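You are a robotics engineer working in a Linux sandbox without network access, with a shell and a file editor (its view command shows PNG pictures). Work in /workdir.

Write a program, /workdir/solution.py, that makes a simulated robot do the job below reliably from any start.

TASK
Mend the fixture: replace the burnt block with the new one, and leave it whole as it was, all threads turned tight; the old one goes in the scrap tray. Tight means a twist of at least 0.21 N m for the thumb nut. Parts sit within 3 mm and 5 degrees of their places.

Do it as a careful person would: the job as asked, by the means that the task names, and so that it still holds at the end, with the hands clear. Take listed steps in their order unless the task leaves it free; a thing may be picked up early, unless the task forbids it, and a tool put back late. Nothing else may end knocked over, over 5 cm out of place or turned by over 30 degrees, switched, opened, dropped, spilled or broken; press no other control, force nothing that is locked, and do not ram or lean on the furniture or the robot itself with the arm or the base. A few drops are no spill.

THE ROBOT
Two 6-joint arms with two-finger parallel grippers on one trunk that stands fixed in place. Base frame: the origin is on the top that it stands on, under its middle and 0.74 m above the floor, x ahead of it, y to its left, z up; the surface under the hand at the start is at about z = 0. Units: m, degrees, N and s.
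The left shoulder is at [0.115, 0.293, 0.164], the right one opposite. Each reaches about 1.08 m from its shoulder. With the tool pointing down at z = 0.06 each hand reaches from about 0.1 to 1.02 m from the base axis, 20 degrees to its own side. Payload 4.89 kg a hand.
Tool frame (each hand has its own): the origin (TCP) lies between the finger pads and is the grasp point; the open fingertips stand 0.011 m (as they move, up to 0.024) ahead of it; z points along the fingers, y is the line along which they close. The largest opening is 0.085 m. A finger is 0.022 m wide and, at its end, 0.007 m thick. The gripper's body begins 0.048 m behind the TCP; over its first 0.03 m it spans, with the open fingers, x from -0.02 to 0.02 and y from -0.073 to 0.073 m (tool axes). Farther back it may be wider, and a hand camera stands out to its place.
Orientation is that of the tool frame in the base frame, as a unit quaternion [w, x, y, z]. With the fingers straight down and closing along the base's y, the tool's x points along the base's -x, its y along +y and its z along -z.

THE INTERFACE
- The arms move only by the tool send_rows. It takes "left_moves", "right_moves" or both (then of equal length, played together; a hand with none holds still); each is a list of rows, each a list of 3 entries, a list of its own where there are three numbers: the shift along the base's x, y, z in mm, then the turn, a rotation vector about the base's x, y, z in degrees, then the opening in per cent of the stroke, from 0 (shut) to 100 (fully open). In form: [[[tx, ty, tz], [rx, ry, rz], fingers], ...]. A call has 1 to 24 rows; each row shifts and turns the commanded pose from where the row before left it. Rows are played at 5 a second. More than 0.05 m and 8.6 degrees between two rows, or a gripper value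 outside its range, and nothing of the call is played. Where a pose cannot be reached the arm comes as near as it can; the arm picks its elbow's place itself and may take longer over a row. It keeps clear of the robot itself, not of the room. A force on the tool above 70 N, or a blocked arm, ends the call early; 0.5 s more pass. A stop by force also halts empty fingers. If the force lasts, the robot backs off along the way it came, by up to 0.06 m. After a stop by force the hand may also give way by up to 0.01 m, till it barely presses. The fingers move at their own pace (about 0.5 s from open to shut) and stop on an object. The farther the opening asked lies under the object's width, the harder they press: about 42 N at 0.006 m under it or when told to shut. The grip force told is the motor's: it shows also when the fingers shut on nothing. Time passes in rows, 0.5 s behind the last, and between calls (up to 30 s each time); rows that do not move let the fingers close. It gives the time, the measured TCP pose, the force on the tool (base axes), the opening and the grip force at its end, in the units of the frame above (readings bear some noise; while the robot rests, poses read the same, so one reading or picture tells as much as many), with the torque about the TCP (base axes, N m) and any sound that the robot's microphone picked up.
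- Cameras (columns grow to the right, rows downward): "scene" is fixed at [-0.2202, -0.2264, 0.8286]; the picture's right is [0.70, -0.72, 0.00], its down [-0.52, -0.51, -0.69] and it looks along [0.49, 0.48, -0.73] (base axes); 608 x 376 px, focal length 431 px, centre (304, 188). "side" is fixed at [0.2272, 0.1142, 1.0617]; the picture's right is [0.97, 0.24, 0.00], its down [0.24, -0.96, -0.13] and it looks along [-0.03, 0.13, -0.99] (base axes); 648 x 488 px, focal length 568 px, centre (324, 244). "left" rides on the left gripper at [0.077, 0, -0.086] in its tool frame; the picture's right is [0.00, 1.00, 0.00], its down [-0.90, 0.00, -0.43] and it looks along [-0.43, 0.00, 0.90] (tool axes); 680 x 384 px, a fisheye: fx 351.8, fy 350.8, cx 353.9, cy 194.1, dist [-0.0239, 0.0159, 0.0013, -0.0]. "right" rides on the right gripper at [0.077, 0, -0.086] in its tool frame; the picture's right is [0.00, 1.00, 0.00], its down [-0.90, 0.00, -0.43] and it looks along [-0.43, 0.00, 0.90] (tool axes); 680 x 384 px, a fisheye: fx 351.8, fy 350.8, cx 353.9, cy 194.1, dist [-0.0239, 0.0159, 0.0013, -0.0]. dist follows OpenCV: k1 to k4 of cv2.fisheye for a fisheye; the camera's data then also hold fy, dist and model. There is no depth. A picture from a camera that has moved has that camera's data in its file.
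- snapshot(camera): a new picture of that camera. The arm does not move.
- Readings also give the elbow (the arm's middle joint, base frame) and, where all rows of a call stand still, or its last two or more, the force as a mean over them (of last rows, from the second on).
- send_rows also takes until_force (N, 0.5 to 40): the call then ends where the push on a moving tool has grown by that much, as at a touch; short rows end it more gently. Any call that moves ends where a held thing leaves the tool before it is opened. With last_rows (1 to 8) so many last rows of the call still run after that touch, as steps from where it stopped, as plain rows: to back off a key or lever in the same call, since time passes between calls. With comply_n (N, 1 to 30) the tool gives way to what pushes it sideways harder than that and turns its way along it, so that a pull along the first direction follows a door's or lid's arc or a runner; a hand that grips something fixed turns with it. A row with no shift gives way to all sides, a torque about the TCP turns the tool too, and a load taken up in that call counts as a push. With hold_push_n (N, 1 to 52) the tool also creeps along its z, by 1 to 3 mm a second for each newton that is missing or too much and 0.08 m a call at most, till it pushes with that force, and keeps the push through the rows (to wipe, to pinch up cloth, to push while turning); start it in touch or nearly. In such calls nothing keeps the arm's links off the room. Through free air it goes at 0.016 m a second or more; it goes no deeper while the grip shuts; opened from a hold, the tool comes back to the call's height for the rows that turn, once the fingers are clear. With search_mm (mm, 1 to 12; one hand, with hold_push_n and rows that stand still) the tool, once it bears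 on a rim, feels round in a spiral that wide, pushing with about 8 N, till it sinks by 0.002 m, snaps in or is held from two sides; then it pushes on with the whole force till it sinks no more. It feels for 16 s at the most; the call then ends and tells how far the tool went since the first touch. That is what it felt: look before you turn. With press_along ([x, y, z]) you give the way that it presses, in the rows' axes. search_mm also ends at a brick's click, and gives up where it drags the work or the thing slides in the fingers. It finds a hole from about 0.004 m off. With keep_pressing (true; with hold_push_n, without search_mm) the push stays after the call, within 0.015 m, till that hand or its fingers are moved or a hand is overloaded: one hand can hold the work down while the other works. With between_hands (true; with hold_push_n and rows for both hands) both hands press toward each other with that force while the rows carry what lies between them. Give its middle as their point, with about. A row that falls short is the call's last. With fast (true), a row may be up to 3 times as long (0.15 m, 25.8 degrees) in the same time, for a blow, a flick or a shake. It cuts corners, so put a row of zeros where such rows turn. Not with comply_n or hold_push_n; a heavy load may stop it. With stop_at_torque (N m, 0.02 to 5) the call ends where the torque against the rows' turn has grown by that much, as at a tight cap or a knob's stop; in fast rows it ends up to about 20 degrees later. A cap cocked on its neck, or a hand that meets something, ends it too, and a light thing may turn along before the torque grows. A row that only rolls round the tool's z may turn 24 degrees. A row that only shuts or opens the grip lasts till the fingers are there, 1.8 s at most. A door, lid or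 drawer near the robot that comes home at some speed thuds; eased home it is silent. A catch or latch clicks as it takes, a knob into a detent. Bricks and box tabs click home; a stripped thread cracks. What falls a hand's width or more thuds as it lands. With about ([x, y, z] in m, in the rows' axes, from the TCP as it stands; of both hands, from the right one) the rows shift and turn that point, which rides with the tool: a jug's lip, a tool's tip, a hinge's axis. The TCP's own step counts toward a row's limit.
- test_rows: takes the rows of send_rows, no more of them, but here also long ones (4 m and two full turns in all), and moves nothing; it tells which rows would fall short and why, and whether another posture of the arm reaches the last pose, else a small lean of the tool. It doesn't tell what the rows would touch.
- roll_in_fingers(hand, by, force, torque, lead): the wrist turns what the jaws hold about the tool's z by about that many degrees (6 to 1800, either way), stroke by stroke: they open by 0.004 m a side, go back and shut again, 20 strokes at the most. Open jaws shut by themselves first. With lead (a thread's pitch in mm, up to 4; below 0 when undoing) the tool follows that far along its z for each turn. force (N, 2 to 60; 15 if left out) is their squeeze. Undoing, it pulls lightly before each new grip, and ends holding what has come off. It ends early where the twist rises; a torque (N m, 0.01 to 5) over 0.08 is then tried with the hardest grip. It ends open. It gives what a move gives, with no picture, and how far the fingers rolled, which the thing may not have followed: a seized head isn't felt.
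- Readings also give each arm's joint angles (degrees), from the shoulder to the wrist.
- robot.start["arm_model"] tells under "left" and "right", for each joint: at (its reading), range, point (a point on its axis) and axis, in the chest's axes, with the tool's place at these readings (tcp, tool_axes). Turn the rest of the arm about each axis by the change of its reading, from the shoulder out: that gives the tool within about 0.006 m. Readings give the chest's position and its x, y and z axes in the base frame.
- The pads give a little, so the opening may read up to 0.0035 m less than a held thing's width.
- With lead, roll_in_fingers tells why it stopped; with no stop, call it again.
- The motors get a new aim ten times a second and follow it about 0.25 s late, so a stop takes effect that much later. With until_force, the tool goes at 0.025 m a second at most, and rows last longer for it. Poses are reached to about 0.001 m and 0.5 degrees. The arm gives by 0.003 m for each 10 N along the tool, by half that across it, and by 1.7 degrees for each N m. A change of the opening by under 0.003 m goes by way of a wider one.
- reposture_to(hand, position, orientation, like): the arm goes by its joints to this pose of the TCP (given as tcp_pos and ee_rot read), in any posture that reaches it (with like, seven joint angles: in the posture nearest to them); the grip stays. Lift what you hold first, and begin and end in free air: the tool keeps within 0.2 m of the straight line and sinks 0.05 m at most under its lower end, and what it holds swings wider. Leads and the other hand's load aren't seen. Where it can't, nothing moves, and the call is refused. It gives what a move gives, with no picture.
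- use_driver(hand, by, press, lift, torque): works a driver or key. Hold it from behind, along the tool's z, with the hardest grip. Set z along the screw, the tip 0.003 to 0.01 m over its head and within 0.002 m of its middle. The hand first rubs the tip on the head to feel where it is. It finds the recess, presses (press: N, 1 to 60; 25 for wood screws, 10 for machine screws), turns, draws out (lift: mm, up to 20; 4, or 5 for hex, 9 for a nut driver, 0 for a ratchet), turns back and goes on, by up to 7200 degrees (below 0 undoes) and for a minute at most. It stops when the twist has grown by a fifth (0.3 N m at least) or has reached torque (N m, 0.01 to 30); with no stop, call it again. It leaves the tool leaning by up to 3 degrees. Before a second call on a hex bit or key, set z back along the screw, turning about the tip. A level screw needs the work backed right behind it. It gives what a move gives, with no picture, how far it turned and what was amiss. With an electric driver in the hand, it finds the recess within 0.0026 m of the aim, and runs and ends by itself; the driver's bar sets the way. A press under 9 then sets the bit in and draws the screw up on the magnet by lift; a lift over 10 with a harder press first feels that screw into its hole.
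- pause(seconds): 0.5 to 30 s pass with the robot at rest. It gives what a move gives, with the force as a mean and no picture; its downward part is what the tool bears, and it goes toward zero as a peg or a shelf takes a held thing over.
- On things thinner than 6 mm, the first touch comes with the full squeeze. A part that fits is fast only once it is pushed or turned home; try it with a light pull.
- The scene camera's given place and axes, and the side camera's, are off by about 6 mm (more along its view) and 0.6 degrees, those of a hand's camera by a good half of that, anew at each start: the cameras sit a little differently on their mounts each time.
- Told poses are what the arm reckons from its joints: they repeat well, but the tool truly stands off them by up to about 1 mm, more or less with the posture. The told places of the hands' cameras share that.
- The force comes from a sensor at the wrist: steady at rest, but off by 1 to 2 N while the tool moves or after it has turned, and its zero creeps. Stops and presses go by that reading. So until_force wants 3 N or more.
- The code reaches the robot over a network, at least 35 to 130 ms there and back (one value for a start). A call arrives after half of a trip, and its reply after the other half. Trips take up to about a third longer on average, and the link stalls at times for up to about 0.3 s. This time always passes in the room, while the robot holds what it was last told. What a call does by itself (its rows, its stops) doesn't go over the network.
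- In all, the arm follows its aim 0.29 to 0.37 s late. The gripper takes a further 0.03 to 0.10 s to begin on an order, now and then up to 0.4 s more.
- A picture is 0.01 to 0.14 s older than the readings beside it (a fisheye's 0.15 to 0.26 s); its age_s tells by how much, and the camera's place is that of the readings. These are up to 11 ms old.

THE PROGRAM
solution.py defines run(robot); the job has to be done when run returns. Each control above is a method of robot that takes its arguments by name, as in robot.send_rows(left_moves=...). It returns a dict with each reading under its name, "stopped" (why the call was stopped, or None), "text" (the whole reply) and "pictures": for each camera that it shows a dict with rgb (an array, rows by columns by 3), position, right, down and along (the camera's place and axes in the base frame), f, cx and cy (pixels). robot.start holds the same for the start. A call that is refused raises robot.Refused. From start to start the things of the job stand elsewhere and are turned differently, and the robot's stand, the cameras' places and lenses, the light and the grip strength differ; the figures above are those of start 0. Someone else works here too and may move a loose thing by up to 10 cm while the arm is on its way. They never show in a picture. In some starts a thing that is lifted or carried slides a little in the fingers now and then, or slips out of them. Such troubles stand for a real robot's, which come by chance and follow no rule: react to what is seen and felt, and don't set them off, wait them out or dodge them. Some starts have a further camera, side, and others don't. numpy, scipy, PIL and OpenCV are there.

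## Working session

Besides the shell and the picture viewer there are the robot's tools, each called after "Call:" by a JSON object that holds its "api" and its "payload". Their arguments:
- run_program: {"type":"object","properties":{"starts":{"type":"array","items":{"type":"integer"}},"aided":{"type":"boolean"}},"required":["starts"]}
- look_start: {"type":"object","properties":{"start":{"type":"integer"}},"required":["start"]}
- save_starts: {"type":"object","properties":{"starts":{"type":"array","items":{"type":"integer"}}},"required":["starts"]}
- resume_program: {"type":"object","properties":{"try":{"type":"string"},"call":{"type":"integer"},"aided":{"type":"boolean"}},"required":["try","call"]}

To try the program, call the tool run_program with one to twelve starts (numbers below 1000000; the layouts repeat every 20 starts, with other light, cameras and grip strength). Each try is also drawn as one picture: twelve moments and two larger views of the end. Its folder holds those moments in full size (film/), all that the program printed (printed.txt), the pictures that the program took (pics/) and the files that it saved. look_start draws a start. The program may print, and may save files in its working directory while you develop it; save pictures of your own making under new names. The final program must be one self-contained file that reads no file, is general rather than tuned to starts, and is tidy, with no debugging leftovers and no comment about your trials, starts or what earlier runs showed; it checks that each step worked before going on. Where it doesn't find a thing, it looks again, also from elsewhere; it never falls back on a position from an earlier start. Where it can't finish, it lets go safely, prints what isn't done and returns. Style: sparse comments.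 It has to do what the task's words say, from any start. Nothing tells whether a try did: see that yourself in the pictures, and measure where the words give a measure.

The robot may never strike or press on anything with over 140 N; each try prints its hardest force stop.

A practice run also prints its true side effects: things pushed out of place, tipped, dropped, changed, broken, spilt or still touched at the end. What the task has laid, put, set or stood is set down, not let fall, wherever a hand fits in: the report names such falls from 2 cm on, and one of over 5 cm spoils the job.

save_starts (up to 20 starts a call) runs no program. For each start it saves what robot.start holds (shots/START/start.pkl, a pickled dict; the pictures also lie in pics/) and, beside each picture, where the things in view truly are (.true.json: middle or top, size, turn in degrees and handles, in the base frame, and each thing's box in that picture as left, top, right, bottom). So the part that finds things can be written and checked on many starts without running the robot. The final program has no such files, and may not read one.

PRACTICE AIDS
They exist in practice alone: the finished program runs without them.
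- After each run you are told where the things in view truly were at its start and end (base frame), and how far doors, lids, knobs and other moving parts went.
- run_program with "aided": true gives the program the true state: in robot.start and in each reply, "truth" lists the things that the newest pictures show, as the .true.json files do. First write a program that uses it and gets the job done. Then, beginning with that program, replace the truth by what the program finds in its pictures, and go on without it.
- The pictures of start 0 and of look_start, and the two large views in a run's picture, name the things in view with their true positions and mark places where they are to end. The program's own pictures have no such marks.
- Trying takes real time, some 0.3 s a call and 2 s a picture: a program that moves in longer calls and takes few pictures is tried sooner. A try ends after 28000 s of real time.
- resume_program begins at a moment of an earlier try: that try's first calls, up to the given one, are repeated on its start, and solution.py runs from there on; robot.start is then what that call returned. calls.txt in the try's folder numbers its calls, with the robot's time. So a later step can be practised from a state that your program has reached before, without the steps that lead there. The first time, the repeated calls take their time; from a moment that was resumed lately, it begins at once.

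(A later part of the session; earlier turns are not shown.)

```bash
cd /workdir && cat src/d_job.py
```

```text
# ---------------------------------------------------------------- the job

# x, y (toward the hand's own side) and the lean that turns the camera downward.
SURVEY = [(0.28, 0.2, 15), (0.3, 0.1, -12), (0.28, 0.0, 15), (0.28, -0.16, 15),
          (0.42, -0.16, 15), (0.42, 0.1, 15), (0.4, 0.35, 15)]
PARK_OUT, PARK_UP = (0.58, 0.33, 0.48), (0.4, 0.1, 0.6)
CLEARANCE = 0.012
LEAN_LIMITS = (-40, -25), (40, 62)
TWIST = 0.31


def righting_lean(grip):
    """The lean of the hand at which a part in this grip is as nearly upright as it can get."""
    x, y, _ = grip[:3, 2]
    return np.clip(np.array([y, -x]) * tilt_of(grip) / max(np.hypot(x, y), 1e-9), *LEAN_LIMITS)


class Job:
    def __init__(self, robot):
        self.robot = robot
        self.bench = Bench()
        self.arm, self.idle = left, right = Arm(robot, 'left'), Arm(robot, 'right')
        self.setups = [(right, PARK_OUT), (left, PARK_UP), (right, PARK_UP), (left, PARK_OUT)]
        self.setup = self.held = self.grip = None
        self.tight = []

    # ---- getting about

    def body(self):
        body = hand_body(self.arm.width)
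        return np.r_[body, carry(self.grip, self.held.shape.bulk)] if self.held else body

    def lack(self, stances, body, margin, skip=None):
        """How much higher the hand would have to be to just clear everything in these stances."""
        points = np.concatenate([np.r_[carry(hand_pose(stance), body), self.arm.wrist(stance)]
                                 for stance in stances])
        return (self.bench.tops(points, margin, skip or self.held) - points[:, 2]).max()

    def windings(self, stance):
        """The same stance with the wrist wound either way, the likelier one first."""
        middle = self.arm.middle_yaw
        yaw = middle + wrap(stance[3] - middle)
        yaws = [yaw] + [yaw - 360 * np.sign(yaw - middle)] * int(abs(yaw - middle) > 100)
        return [np.r_[stance[:3], yaw, stance[4:]] for yaw in yaws]

    def route(self, goal, then=()):
        """A clear path that ends at or above the goal and lets the arm go on as given, or None."""
        aim, body = self.arm.aim, self.body()
        start, end = (np.r_[stance[:4], np.clip(stance[4:], -15, 15)] for stance in (aim, goal))
        lowest = max(goal[2], TRAY.high + CLEARANCE - body[:, 2].min())
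        detours = [[np.r_[start[:3], end[3:]]], [np.r_[end[:3], start[3:]]]]
        for shift in ((-0.08, 0), (0.08, 0), (-0.16, 0), (0.16, 0), (0, 0.12), (0, -0.12)):
            via = (start + end) / 2 + upright(*shift, 0, 0)
            detours += [[via], [np.r_[via[:3], start[3:]], np.r_[via[:3], end[3:]]]]
        floor = self.lack([at_z(goal, 0)], body, 0.0005) + 0.006

        def path_by(detour):
            corners = [at_z(stance, 0) for stance in (aim, start, *detour, end, goal)]
            swept = [stance for a, b in zip(corners, corners[1:]) for stance in np.linspace(
                a, b, 2 + int(norm((b - a)[:2]) / 0.012 + norm((b - a)[3:]) / 8))]
            z = max(lowest, self.lack(swept, body, 0.008) + CLEARANCE)
            across = [at_z(stance, z) for stance in corners[2:]]
            rise = [at_z(stance, max(z, aim[2])) for stance in corners[:2]]
            return [*rise, *across, at_z(goal, max(goal[2], floor))]

        def paths():
            direct = path_by([])
            low = direct[-2][2] < max(0.14, goal[2] + 0.001)
            if low:
                yield direct
            others = [direct] * (not low) + [path_by(detour) for detour in detours]
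            yield from sorted(others, key=lambda path: round(path[-2][2] / 0.02))[:7]

        for path in paths():
            whole, arrives = self.arm.test(*path, *then)
            if whole or not arrives:
                return path if whole else None
        return None

    def travel(self, goal, then=()):
        """Goes by a clear path to the goal or above it; tells whether there was one."""
        path = self.route(goal, then)
        if path:
            self.arm.move(*path, step=0.02 if self.held else 0.04)
            self.check_hold()
        return bool(path)

    def approach(self, stances, hover, part=None):
        """Hovers over the first stance that is clear and in reach, if need be to grip this part."""
        def is_clear(stance, margin):
            if part is None:
                return self.lack([stance], self.body(), margin) < 0.001
            return self.lack([stance], gripping_body(part.span(stance), part.gap), margin, part) < 0.001

        def clear_ones():
            narrow = []
            for stance in stances:
                if is_clear(stance, 0.004):
                    yield stance
                else:
                    narrow.append(stance)
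            yield from (stance for stance in narrow if is_clear(stance, 0.0005))

        for stance in islice(clear_ones(), 40):
            for wound in self.windings(stance):
                if self.travel(raised(wound, hover), then=[wound]):
                    return wound
        raise OutOfReach('there is no clear way for the hand')

    def by_comfort(self, stances):
        return sorted(stances, key=lambda stance: abs(wrap(stance[3] - self.arm.middle_yaw)))

    @staticmethod
    def park(arm, spot=PARK_OUT):
        goal = upright(spot[0], arm.sign * spot[1], spot[2], 0)
        if norm(goal - arm.aim) > 2 or norm((goal - arm.aim)[:3]) > 0.01:
            for rise in (0.42, 0.34):
                path = [at_z(arm.aim, max(rise, arm.aim[2])), goal]
                if arm.reaches(*path):
                    return arm.move(*path, step=0.048)
            raise OutOfReach(f'the {arm.side} hand cannot be parked')

    def centre_hand(self):
        if self.bench.fixture is not None:
            self.travel(upright(*self.bench.fixture[:2, 3], 0.2, 0))

    def change_hands(self, arm, park=PARK_OUT):
        """Makes this arm the working one and parks the other."""
        if self.setup == (arm, park):
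            return
        note('change', arm.side, park)  # dev
        self.setup = None
        self.centre_hand()
        self.park(self.idle)
        if arm is not self.arm:
            self.park(self.arm)
            self.arm, self.idle = arm, self.arm
            if arm.fixture is not None:
                self.bench.fixture = arm.fixture
            self.centre_hand()
        self.park(self.idle, park)
        self.setup = arm, park

    # ---- looking

    def look(self):
        view = self.arm.look()
        if self.held:
            load = view.cover(carry(view.hand @ self.grip, self.held.shape.bulk))
            view.blind |= ndimage.maximum_filter(load, 15)
        self.bench.map_mat(view, self.held)
        return view

    def overviews(self, spots):
        for x, y, lean in spots:
            stance = np.array([x, y, 0.36, 0, 0, lean])
            path = [at_z(self.arm.aim, max(0.36, self.arm.aim[2])), stance]
            if self.arm.reaches(*path):
                self.arm.move(*path, step=0.048)
                yield self.look()

    def survey_spots(self):
        return [(x, self.arm.sign * y, lean) for x, y, lean in SURVEY]

    def survey(self):
        """Finds the leaflet, the fixture, the tray and the new block from high above."""
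        bench, views = self.bench, []
        for arm in (self.arm, self.idle):
            arm.move(at_z(arm.aim, max(arm.aim[2], 0.4)))
        try:
            self.park(self.idle)
        except OutOfReach:
            self.park(self.arm)
        for arm in (self.arm, self.idle):
            self.change_hands(arm)
            for view in self.overviews(self.survey_spots()):
                views.append(view)
                if len(views) < 4:
                    continue
                bench.leaflet = bench.find_leaflet(views)
                found = {}
                for part, z in ((bench.frame, FRAME_Z), (bench.tray, 0.0), (bench.new, 0.0)):
                    sightings = [entry for seen in views for entry in bench.outlined(seen, part, z)
                                 if all(norm((entry[0] - other)[:2, 3]) > 0.05 and
                                        self.off_fixture(entry[0], found[bench.frame])
                                        for other in found.values())]
                    place, overlap = max(sightings, key=lambda entry: entry[1], default=(None, 0))
                    note('survey', part.name, place, overlap)  # dev
                    if overlap < 0.7:
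                        break
                    found[part] = place
                else:
                    bench.tray.place, bench.new.place = found[bench.tray], found[bench.new]
                    return self.set_fixture(found[bench.frame] @ inv(bench.frame.seat))
        raise Unfinished('the fixture, the scrap tray and the new block were not all found')

    @staticmethod
    def off_fixture(place, fixture):
        return depth_in(BASE, (inv(fixture) @ place)[:2, 3]) < -0.01

    def set_fixture(self, place):
        bench = self.bench
        bench.fixture = place
        for part in (*bench.nuts, bench.frame, bench.guide, bench.burnt):
            part.place, part.untouched = place @ part.seat, True

    def measure_fixture(self):
        """Has each hand look at the fixture from all sides, which also calibrates its camera."""
        for arm in (self.arm, self.idle):
            for lift in (0.0, 0.015):
                try:
                    self.change_hands(arm)
                    self.centre_hand()
                    views = [arm.look()]
                    views += self.views_round_fixture(lift)
                except Setback:
                    continue
                trim, place, support = calibrate(views, self.bench.fixture)
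                note('calibrated', arm.side, len(views), place, support, np.round(trim * [1e3, 1e3, 1e3, 1, 1, 1, 100, 1, 1], 2))  # dev
                if len(views) >= 4 and support > 0.55:
                    arm.trim, arm.fixture = trim, place
                    self.set_fixture(place)
                    break
        self.setups = [setup for setup in self.setups if setup[0].fixture is not None]
        if not self.setups:
            raise Unfinished('the fixture could not be measured')

    def views_round_fixture(self, lift):
        fixture = self.bench.fixture
        across = wrap(yaw_of(fixture) + 90, 180)
        for x, z, turn in ((0, 0.125, -90), (STUD_X, 0.105, 0), (-STUD_X, 0.105, 0), (0, 0.125, 90),
                           (-STUD_X, 0.105, 180), (STUD_X, 0.105, 180)):
            goal = upright(*carry(fixture, (x, 0, z + lift)), across - self.arm.sign * turn)
            if self.travel(goal):
                yield self.arm.look()

    def hover_over(self, part):
        """Brings the camera to where it sees the part well, if it can already turned for gripping."""
        z = part.top + 0.06
        if part is not self.bench.tray:
            with suppress(OutOfReach):
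                return self.approach(self.square_grasps(part), z - part.z - part.grip_z, part)
        yaws = self.arm.aim[3] + np.array([0, 45, -45, 90, -90, 135, -135, 180])
        return self.approach([upright(*part.xy, z + rise, yaw) for rise in (0.03, 0.1, 0.25)
                              for yaw in yaws], 0)

    def views_round(self, part):
        """Pictures of a part from up to four sides, taken clear of any way in which it may lie."""
        arm, middle = self.arm, self.arm.middle_yaw
        around = np.clip(self.bench.tops(part.middle[None], 0.06, part)[0], TRAY.high, STUD_TOP)
        z = max(part.top, around) + (0.085 if part.shape.is_plate else 0.055)
        way = 1 if arm.aim[3] < middle else -1
        arm.fingers(Arm.STROKE)
        for side in (-135, -45, 45, 135):
            goals = [upright(*part.xy, z, middle + way * side + turn) for turn in (0, -25, 25)]
            goals.sort(key=lambda goal: max(self.lack([goal], self.body(), 0.004), -0.01))
            inward = upright(*np.clip(self.bench.fixture[:2, 3] - part.xy, -0.05, 0.05), 0.04, 0)
            if any(self.travel(goal + shift) for shift in (0, inward) for goal in goals):
                yield self.look()

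    def look_closely(self, part):
        """Finds a level part near where it is expected."""
        for _ in range(3):
            self.hover_over(part)
            place = self.bench.recognise(self.look(), part)
            note('locate', part.name, place)  # dev
            if place is None:
                break
            expected, part.place = part.xy, place
            if norm(part.xy - expected) < 0.015:
                return True
        return False

    def look_all_round(self, part):
        """Finds a part that may have tumbled, and the things that it may have knocked aside."""
        bench = self.bench
        for _ in range(3):
            views = list(self.views_round(part))
            place = bench.triangulate(views, part) if len(views) > 1 else None
            note('all round', part.name, len(views), place)  # dev
            if place is None:
                return False
            expected, part.place = part.xy, place
            if norm(part.xy - expected) < 0.04:
                break
        part.upset = not part.level
        if part.level:
            part.place = flat(*part.xy, part.z * (part.z > 0.003), yaw_of(part.place))
        for other, view in product(bench.parts, views[::2]):
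            if other is not part and other.z < 0.01:
                place = bench.recognise(view, other, 0.8)
                if place is not None and norm(place[:2, 3] - part.xy) < 0.15:
                    other.place = place
        return True

    def locate(self, part):
        """Sees where the part is now; if it has gone, looks for it from above and all over the bench."""
        def found_at(place):
            last, part.place = part.place, place
            looks = [self.look_closely] * (not part.upset) + [self.look_all_round] * (not self.held)
            for look in looks:
                with suppress(OutOfReach):
                    if look(part):
                        return True
            part.place = last
            return False

        if found_at(part.place):
            return
        tried = []
        around = [(*(part.xy + shift), 15) for shift in ((0.05, 0), (-0.03, 0.07))]
        for view in self.overviews(around + self.survey_spots()):
            for place, overlap in self.bench.outlined(view, part)[:2]:
                middle = carry(place, part.shape.middle)
                if (overlap > 0.5 and not self.bench.is_taken(middle, part) and
                        all(norm(middle - other) > 0.04 for other in tried)):
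                    tried.append(middle)
                    if found_at(place):
                        return
        raise OutOfReach(f'the {part.name} is not to be seen within reach')

    def see_slide(self):
        """Sees how far the held part has slid down in the fingers."""
        view, edges = self.arm.look(), self.held.shape.edges
        axes, place = view.hand[:3, :3], view.hand @ self.grip
< truncated lines 328-478 >
...hether the held part has come down to this height; it may have slid in the fingers."""
        self.check_hold()
        if self.foot_z() > z + slack:
            self.see_slide()
        return self.foot_z() < z + slack

    def set_down(self, stance, z):
        part = self.held
        touched = self.arm.feel(raised(stance, -0.015), 4, step=0.003)
        note('set_down', part.name, touched, round((self.foot_z() - z) * 1000, 1), np.round(stance[3:]))  # dev
        if not (self.is_down(z, 0.016 if part.upset else 0.006) and touched):
            raise Setback(f'the {part.name} found no footing')
        sink = self.foot_z() - z
        self.let_go()
        part.place[2, 3] -= sink
        self.back_off()

    def lay_aside(self):
        """Sets the held part down on the bare mat, as nearly upright as the hand can lean."""
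        part, arm, stances = self.held, self.arm, []
        part.place = arm.hand @ self.grip
        lean = righting_lean(self.grip) * part.upset
        first = arm.middle_yaw if part.shape is NUT else arm.aim[3]
        for turn in (0, 90, -90, 45, -45, 135, -135, 180) if part.upset else (0, 90):
            stance = np.r_[0, 0, 0, first + turn, lean]
            bulk = carry(hand_pose(stance) @ self.grip, part.shape.bulk)
            middle, *footprint = bounding_box(bulk)
            stances.append([np.r_[spot - middle, -bulk[:, 2].min(), stance[3:]]
                            for spot in self.bench.free_spots(part, *footprint)])
        by_rank = [options[rank] for rank in range(12) for options in stances if rank < len(options)]
        self.set_down(self.approach(by_rank, 0.03), 0.0)

    def recover(self):
        """Leaves the hand empty, open and clear after a setback."""
        arm, part = self.arm, self.held
        if self.holds():
            try:
                if not arm.feel(raised(arm.aim, 0.04), 12):
                    self.see_slide()
                    self.look()
                    return self.lay_aside()
            except Setback:
                if self.holds():
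                    arm.feel(at_z(arm.aim, 0.01), 4)
        if self.held:
            lost = not self.holds()
            self.let_go()
            if lost:
                part.dropped = True
                part.place[2, 3] = min(part.z, self.bench.tops(part.middle[None], 0, part)[0])
        elif arm.width > arm.opening + 0.002:
            arm.fingers(min(arm.width + 0.012, Arm.STROKE))
        if arm.aim[2] < 0.12:
            arm.feel(at_z(arm.aim, min(arm.aim[2] + 0.04, 0.12)), 15, step=0.005)

    def insist(self, part, done, act):
        """Looks at the part and acts on it until it is seen to be as wanted."""
        reason, changes = 'it does not stay as it should', 0
        for _ in range(16):
            try:
                self.change_hands(*self.setups[changes % len(self.setups)])
                if self.arm.opening < part.shape.width + part.gap - 0.001:
                    self.arm.fingers(part.shape.width + part.gap)
                self.locate(part)
                if done(part):
                    return
                act(part)
                part.missed.clear()
            except (Setback, self.robot.Refused) as setback:
                reason = str(setback)
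                print(f'Setback with the {part.name}: {reason}')
                self.recover()
                if isinstance(setback, OutOfReach):
                    changes += 1
                else:
                    part.upset = not part.untouched
        raise Unfinished(f'{part.name}: {reason}')

    # ---- threads

    def stroke_range(self, nut):
        """The widest span of yaws, in whole flats from here, that the wrist and the room allow."""
        arm, ends = self.arm, []
        body = hand_body(NUT.width + nut.gap)
        for way in (-1, 1):
            end = arm.aim[3]
            while abs(end + 45 * way - arm.middle_yaw) < 171 and self.lack(
                    [np.r_[arm.aim[:3], end + way * turn, 0, 0] for turn in range(0, 46, 9)],
                    body[body[:, 2] > 0], 0.0) < 0:
                end += 45 * way
            ends.append(end)
        if ends[0] == ends[1]:
            raise OutOfReach('there is no room to turn the thumb nut')
        return ends

    def unwind(self, nut, height, yaw):
        """Opens the fingers round a nut that stands so far above its seat, and rolls to this yaw."""
        middle = carry(self.bench.fixture @ nut.seat, (0, 0, nut.grip_z + max(height, 0)))
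        self.arm.fingers(0.039)
        self.arm.move(upright(*middle, self.arm.aim[3]), upright(*middle, yaw))

    def regrip(self, nut, height, yaw):
        self.unwind(nut, height, yaw)
        self.squeeze(nut)

    def close_on_stud(self, nut):
        """Grips a nut that is on its stud; gives its height above its seat."""
        height = np.clip(nut.z - NUT_Z, 0, THREAD) * (not self.bench.seated(nut))
        nut.place = flat(*carry(self.bench.fixture @ nut.seat, (0, 0, height)), yaw_of(nut.place))
        self.reach_down(nut, self.square_grasps(nut))
        self.take_hold(nut)
        self.held = None
        return height

    def unscrew(self, nut):
        arm = self.arm
        height = self.close_on_stud(nut)
        low, high = self.stroke_range(nut)
        while height < 2.5 * THREAD:
            turned, _ = arm.roll(high - arm.aim[3])
            note('undo', round(turned), round(arm.width * 1000, 1), arm.read('force'))  # dev
            height += PITCH * turned / 360
            if height > THREAD:
                nut.place = flat(*nut.xy, NUT_Z + THREAD, arm.stance[3])
                grip = inv(arm.hand) @ nut.place
                if not arm.feel(raised(arm.aim, 0.013), 4, step=0.002) or arm.width < 0.02:
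                    self.held, self.grip = nut, grip
                    return self.check_hold()
            self.regrip(nut, min(height, THREAD), low)
        raise Setback('the thumb nut does not come off')

    def screw_down(self, nut):
        arm = self.arm
        height = self.close_on_stud(nut)
        low, high = self.stroke_range(nut)
        for _ in range(80):
            if arm.aim[3] - low < 40:
                self.regrip(nut, height, self.flat_below(high))
            near = height < 0.0005
            stroke = min(arm.aim[3] - low, 90 if near else 360 * (height - 0.0002) / PITCH)
            if not near:
                arm.follow([raised(arm.aim, -PITCH * stroke / 360)])
            turned, stopped = arm.roll(-stroke, 8 if near else 23.9, stop_at_torque=0.18 if near else 0.4)
            note('run down', round(turned), stopped, round(arm.width * 1000, 1), arm.read('force'))  # dev
            height -= PITCH * turned / 360
            if stopped and self.tighten(nut, height, low):
                self.tight.append(nut)
                nut.place = flat(*nut.xy, NUT_Z, arm.stance[3])
                arm.fingers(NUT.width + nut.gap)
                return self.back_off()
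            if height < -0.004:
                break
        raise Setback('the thumb nut does not turn tight')

    def flat_below(self, yaw):
        """The highest yaw up to this one at which the pads meet the nut as they do now."""
        return yaw + 2 - (yaw + 2 - self.arm.aim[3]) % 45

    def tighten(self, nut, height, low):
        """Turns in small steps until the nut bears the twist at rest.

        The sensor's zero wanders with the wrist, so the twist counts against the open hand's reading.
        """
        arm = self.arm
        for _ in range(3):
            self.unwind(nut, height, arm.aim[3] + 45 * (arm.aim[3] - low < 45))
            zero = arm.twist()
            self.squeeze(nut)
            turned = borne = 0
            while turned < 45 and borne < TWIST:
                step = 5 if borne < 0.18 else 2.5
                turned, borne = turned + step, arm.twist(-step) - zero
                note('tighten', turned, borne, round(arm.width * 1000, 1))  # dev
            arm.fingers(0.039)
            borne += zero - arm.twist()
            note('borne', borne)  # dev
            if borne > TWIST - 0.03:
                print(f'A thumb nut bears a twist of {borne:.2f} N m.')
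                return True
            if borne < 0.12 and height > 0:
                break
        return False

    # ---- the steps

    def lies_aside(self, part):
        return part.level and part.z < 0.002 and not self.bench.in_tray(part.middle)

    def take_off(self, part):
        if part.shape is NUT and self.bench.on_stud(part):
            self.unscrew(part)
        else:
            self.pick_up(part)
        self.lay_aside()

    def tray_stances(self, grip):
        middle = self.bench.tray.place @ flat(z=TRAY_FLOOR)
        stances = [stance_of(middle @ flat(yaw=turn) @ pose(-grip[:3, 3]), 0) for turn in range(0, 360, 45)]
        return self.by_comfort(stances)

    def is_scrapped(self, block):
        return not block.dropped and block.middle[2] < 0.03 and self.bench.in_tray(block.middle, 0.01)

    def scrap(self, block):
        stances = (wound for stance in self.tray_stances(flat(z=-block.grip_z))
                   for wound in self.windings(stance))
        if not any(self.arm.reaches(raised(stance, 0.1), stance) for stance in stances):
            raise OutOfReach('the scrap tray is out of reach of this hand')
        block.dropped = False
        self.pick_up(block)
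        if block.upset:
            return self.lay_aside()
        self.locate(self.bench.tray)
        self.set_down(self.approach(self.tray_stances(self.grip), 0.03), TRAY_FLOOR)

    def read_key(self):
        """Sees at which corner of the empty pocket the block's cut corner belongs."""
        bench = self.bench
        for z, turn in ((0.11, 90), (0.11, 0), (0.13, -90), (0.15, 45)):
            try:
                self.approach([stance_of(bench.fixture @ flat(0, 0, z, turn + half), 0) for half in (0, 180)], 0)
            except Setback:
                continue
            redder = redder_end(self.look(), bench.fixture, POCKET_MARK)
            note('key', redder)  # dev
            if abs(redder) > 0.25:
                bench.new.seat = flat(z=BLOCK_Z, yaw=0 if redder > 0 else 180)
                return
        raise Unfinished("the pocket's key was not seen")

    def insert(self, part):
        """Brings a part from where it lies to its seat, a nut only to the start of its thread."""
        arm, bench = self.arm, self.bench
        self.pick_up(part)
        if part.upset:
            return self.lay_aside()
        seat = bench.fixture @ part.seat @ flat(z=THREAD * (part.shape is NUT))
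        entry = RIM_Z if part.shape is BLOCK else STUD_TOP
        turns = {NUT: range(0, 360, 45), BLOCK: (0,)}.get(part.shape, (0, 180))
        seats = [seat @ flat(yaw=turn) for turn in turns]
        if part.shape is NUT:
            seats.sort(key=lambda option: abs(wrap(yaw_of(option) - arm.aim[3])))
        hover = entry + 0.009 - seat[2, 3]
        for seat, stance in ((option, wound) for option in seats
                             for wound in self.windings(self.stance_for(option))):
            if self.travel(raised(stance, hover), then=[stance]):
                break
        else:
            raise OutOfReach(f'the seat of the {part.name} is out of reach')
        for _ in range(3):
            self.check_hold()
            self.see_slide()
            if self.lower_into(seat, entry):
                self.let_go()
                part.place = seat
                return self.back_off()
            arm.feel(raised(arm.aim, entry + 0.009 - self.foot_z()), 20)
        raise Setback(f'the {part.name} does not go into its seat')

    def lower_into(self, seat, entry):
        arm, stance = self.arm, self.stance_for(seat)
        arm.move(raised(stance, entry + 0.005 - seat[2, 3]), step=0.01)
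        for searched in (False, True):
            if searched or not arm.feel(raised(stance, entry - 0.004 - seat[2, 3]), 4, step=0.0012):
                arm.feel(at_z(arm.aim, stance[2] - 0.005), 7, step=0.0025)
            note('lowered', self.held.name, searched, round((self.foot_z() - seat[2, 3]) * 1000, 1), np.round((arm.stance - stance) * [1e3, 1e3, 1e3, 1, 1, 1], 1), arm.read('force'))  # dev
            if self.is_down(seat[2, 3], 0.0025):
                return True
            if not searched:
                arm.search(4)
        return False

    def is_fastened(self, nut):
        return nut in self.tight and self.bench.seated(nut)

    def fasten(self, nut):
        if not self.bench.on_stud(nut):
            self.insert(nut)
        elif nut in self.tight:
            self.tight.remove(nut)
            self.take_off(nut)
        else:
            self.screw_down(nut)

    def inspect(self):
        bench = self.bench
        self.arm.fingers(Arm.STROKE)
        for view in self.views_round_fixture(0.0):
            place, support = refine(view, WHOLE_FIXTURE, bench.fixture, (0.0005,) * 3 + (0.2,) * 3)
            window = carry(place, at_height(rectangle(0.012, 0.006), BLOCK_Z + BLOCK.high))
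            orange = view.mask('orange')[view.index(view.project(window))].mean()
            note('inspect', support, orange)  # dev
            if support > 0.5 and orange >= 0.5:
                return
        raise Unfinished('the fixture does not look whole')

    def steps(self):
        bench, insist = self.bench, self.insist
        steps = [('find the parts', self.survey), ('measure the fixture', self.measure_fixture)]
        steps += [(f'take off the {part.name}', partial(insist, part, self.lies_aside, self.take_off))
                  for part in (*bench.nuts, bench.frame, bench.guide)]
        steps += [('scrap the burnt block', partial(insist, bench.burnt, self.is_scrapped, self.scrap)),
                  ("find the pocket's key", self.read_key)]
        steps += [(f'fit the {part.name}', partial(insist, part, bench.seated, self.insert))
                  for part in (bench.new, bench.guide, bench.frame)]
        steps += [('tighten a thumb nut', partial(insist, nut, self.is_fastened, self.fasten))
                  for nut in bench.nuts]
        return steps + [('check the fixture', self.inspect)]

    def clear_hands(self):
        for action in (self.recover, self.centre_hand, partial(self.park, self.idle),
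                       partial(self.park, self.arm)):
            try:
                action()
            except (Setback, self.robot.Refused) as setback:
                print(f'Setback in clearing the hands: {setback}')


def run(robot):
    job = Job(robot)
    steps = job.steps()
    try:
        while steps:
            note('STEP', steps[0][0])  # dev
            steps[0][1]()
            steps.pop(0)
        print('The fixture is mended and the burnt block lies in the scrap tray.')
    except (Unfinished, Setback, robot.Refused) as reason:
        print(f'Stopped: {reason}. Not done: ' + '; '.join(name for name, _ in steps) + '.')
    job.clear_hands()
```

```bash
cd /workdir && sed -n 322,482p src/d_job.py
```

```text
        raise OutOfReach(f'the {part.name} is not to be seen within reach')

    def see_slide(self):
        """Sees how far the held part has slid down in the fingers."""
        view, edges = self.arm.look(), self.held.shape.edges
        axes, place = view.hand[:3, :3], view.hand @ self.grip
        slides = [axes @ (0, y, z - 0.003) for y, z in product(spread(0.001, 0.0005), spread(0.008, 0.0005))]
        rough = sweep(view, edges, [place], slides)

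        def model(numbers, _):
            return pose(axes[:, 1:] @ (numbers * (0.001, 0.003))) @ rough

        numbers, support = fit_edges([view], edges, model, np.zeros(2))
        slide = (model(numbers, view) - place)[:3, 3] @ axes[:, 2]
        note('slide', self.held.name, self.grip, slide * 1000, support)  # dev
        if support > 0.4 and abs(slide) > 0.0015:
            self.grip = flat(z=slide) @ self.grip

    # ---- gripping and letting go

    def square_grasps(self, part):
        """Upright stances for gripping a level part across its width, the best first."""
        level = flat(*part.xy, part.z, yaw_of(part.place))
        turns = range(0, 360, 45 if part.shape is NUT else 180)
        slides = {NUT: (0,), BLOCK: (0, 0.008, -0.008)}.get(part.shape, (0, 0.02, -0.02))
        return [stance for rise in (0, 0.003) for slide in slides for stance in self.by_comfort(
            [stance_of(level @ flat(slide, 0, part.grip_z + rise, turn), 0) for turn in turns])]

    def odd_grasps(self, part):
        """Stances for gripping a part that lies askew or hemmed in, first those that can right it."""
        x, y, up = part.place[:3, :3].T
        lines = [(x, 0), (y, 0), (up, 20)]
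        if part.shape is NUT:
            across = flat(yaw=np.degrees(np.arctan2(up[1], up[0])))[:3, 1]
            lines[:2] = [(carry(pose(turn=up * turn), across), 0) for turn in range(0, 180, 30)]
        lines += [(flat(yaw=yaw)[:3, 0], 400) for yaw in range(0, 180, 30)]
        slides = (0, 0.025, -0.025) if part.shape.is_plate else (0,)
        rated = []
        for (line, cost), way in product(lines, (1, -1)):
            if abs(line[2]) > 0.7:
                continue
            ahead = np.cross(way * line, (0, 0, 1)) / np.hypot(*line[:2])
            frame = pose(part.middle)
            frame[:3, :3] = np.c_[ahead, way * line, np.cross(ahead, way * line)]
            span = part.span(stance_of(frame, 0))
            if span > 0.06:
                continue
            body = gripping_body(span, part.gap)
            aligned = np.clip(np.degrees(np.arctan2(up @ ahead, up @ frame[:3, 2])), -25, 55)
            for lean, slide in product({-25, 0, 30, 55, round(aligned)}, slides):
                hand = pose(x * slide) @ frame @ pose(turn=(0, lean, 0)) @ flat(z=0.018)
                hand[2, 3] += max(self.lack([stance_of(hand, 0)], body, 0.0005, part) + 0.0015, 0)
                bite = (part.middle + x * slide)[2] - carry(hand, body)[:, 2].min()
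                grip = inv(hand) @ part.place
                final = righting_lean(grip)
                left_over = tilt_of(pose(turn=(*final, 0)) @ grip)
                effort = (3 * left_over + 0.5 * abs(lean) + 0.6 * norm(final) + 100 * abs(line[2]) +
                          0.1 * abs(wrap(yaw_of(frame) - self.arm.middle_yaw)) +
                          1000 * abs(slide) + 20000 * max(0.003 - bite, 0))
                if bite > -0.002:
                    rated.append((cost + effort, stance_of(hand, 0)))
        return [stance for _, stance in sorted(rated, key=lambda entry: entry[0])]

    def holds(self):
        return self.held is not None and self.arm.width > self.arm.opening + 0.004

    def check_hold(self):
        if self.held and not self.holds():
            raise Setback(f'the {self.held.name} slipped out of the fingers')

    def squeeze(self, part):
        self.arm.fingers(0 if part.upset else part.shape.width - 0.018, rows=2)
        span = part.span(self.arm.aim) if part.upset else part.shape.width
        if not (0.006 if part.upset else span - 0.005) < self.arm.width < span + 0.002:
            raise Setback(f'the fingers did not close on the {part.name}')

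    def squeeze_on_flats(self, nut):
        """Regrips a nut until the pads lie on two of its flats."""
        arm, way, last = self.arm, -np.sign(self.arm.aim[3] - self.arm.middle_yaw) or 1, np.inf
        self.squeeze(nut)
        for _ in range(4):
            width = arm.width
            if width < 0.0283:
                break
            way, last = (-way if width > last + 0.0002 else way), width
            arm.fingers(0.037)
            arm.roll(way * min(22.5 - np.degrees(np.arccos(min(width / 0.03, 1))), 18))
            self.squeeze(nut)

    def reach_down(self, part, grasps):
        """Brings the open fingers round the part, in a grasp that has not missed it before."""
        def is_new(stance):
            errors = [inv(hand_pose(stance)) @ hand_pose(other) for other in part.missed]
            return all(norm(error[:3, 3]) > 0.0025 or np.trace(error) < 3.97 for error in errors)

        arm = self.arm
        stance = self.approach(sorted(grasps, key=is_new, reverse=True), 0.025, part)
        part.missed.append(stance)
        if abs(arm.opening - part.span(stance) - part.gap) > 0.001:
            arm.fingers(part.span(stance) + part.gap)
        if arm.feel(stance, 6) and arm.stance[2] > stance[2] + 0.003:
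            raise Setback(f'the fingers met something on the way to the {part.name}')

    def take_hold(self, part):
        """Closes the fingers on the part, which centres and squares it between them."""
        part.untouched = False
        if part.shape is NUT and not part.upset:
            self.squeeze_on_flats(part)
        else:
            self.squeeze(part)
        grip = inv(self.arm.hand) @ part.place
        skew = 0 if part.upset else wrap(yaw_of(grip), 360 if part.shape is NUT else 180)
        shift = (0, -carry(grip, part.shape.middle)[1], 0)
        self.held, self.grip = part, nudged(grip, shift, (0, 0, -skew))
        note('hold', part.name, self.grip, np.round(self.arm.aim[3:]), self.arm.width * 1000)  # dev

    def pick_up(self, part):
        """Lifts the part; it is left marked as upset if it could not be gripped squarely."""
        arm, bench = self.arm, self.bench
        if bench.seated(part):
            turn = yaw_of(inv(bench.fixture @ part.seat) @ part.place)
            part.place = bench.fixture @ part.seat @ flat(yaw=180 * round(turn / 180))
        try:
            self.reach_down(part, self.square_grasps(part) if part.level else [])
        except OutOfReach:
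            if bench.seated(part):
                raise
            self.reach_down(part, self.odd_grasps(part))
            part.upset = True
        self.take_hold(part)
        on_studs = part.shape is not BLOCK and part.top > GUIDE_Z
        if arm.feel(raised(arm.aim, max((STUD_TOP + 0.006 - self.foot_z()) * on_studs, 0.012)), 20):
            self.check_hold()
            raise Setback(f'the {part.name} is caught')
        self.check_hold()

    def let_go(self):
        part = self.held
        part.place = self.arm.hand @ self.grip
        if not part.upset:
            part.place = flat(*part.place[:3, 3], yaw_of(part.place))
        self.arm.fingers(min(max(self.arm.width, part.shape.width) + part.gap, Arm.STROKE))
        self.held, part.dropped = None, False

    def back_off(self, by=0.04):
        self.arm.move(raised(self.arm.aim, by))

    def stance_for(self, place):
        """The stance that brings a squarely held part to this pose."""
        return stance_of(place @ inv(flat(*self.grip[:3, 3], yaw_of(self.grip))), self.arm.aim[3])

    def foot_z(self):
        place = self.arm.hand @ self.grip
        return carry(place, self.held.shape.bulk)[:, 2].min() if self.held.upset else place[2, 3]

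    def is_down(self, z, slack):
        """Whether the held part has come down to this height; it may have slid in the fingers."""
        self.check_hold()
        if self.foot_z() > z + slack:
            self.see_slide()
        return self.foot_z() < z + slack
```

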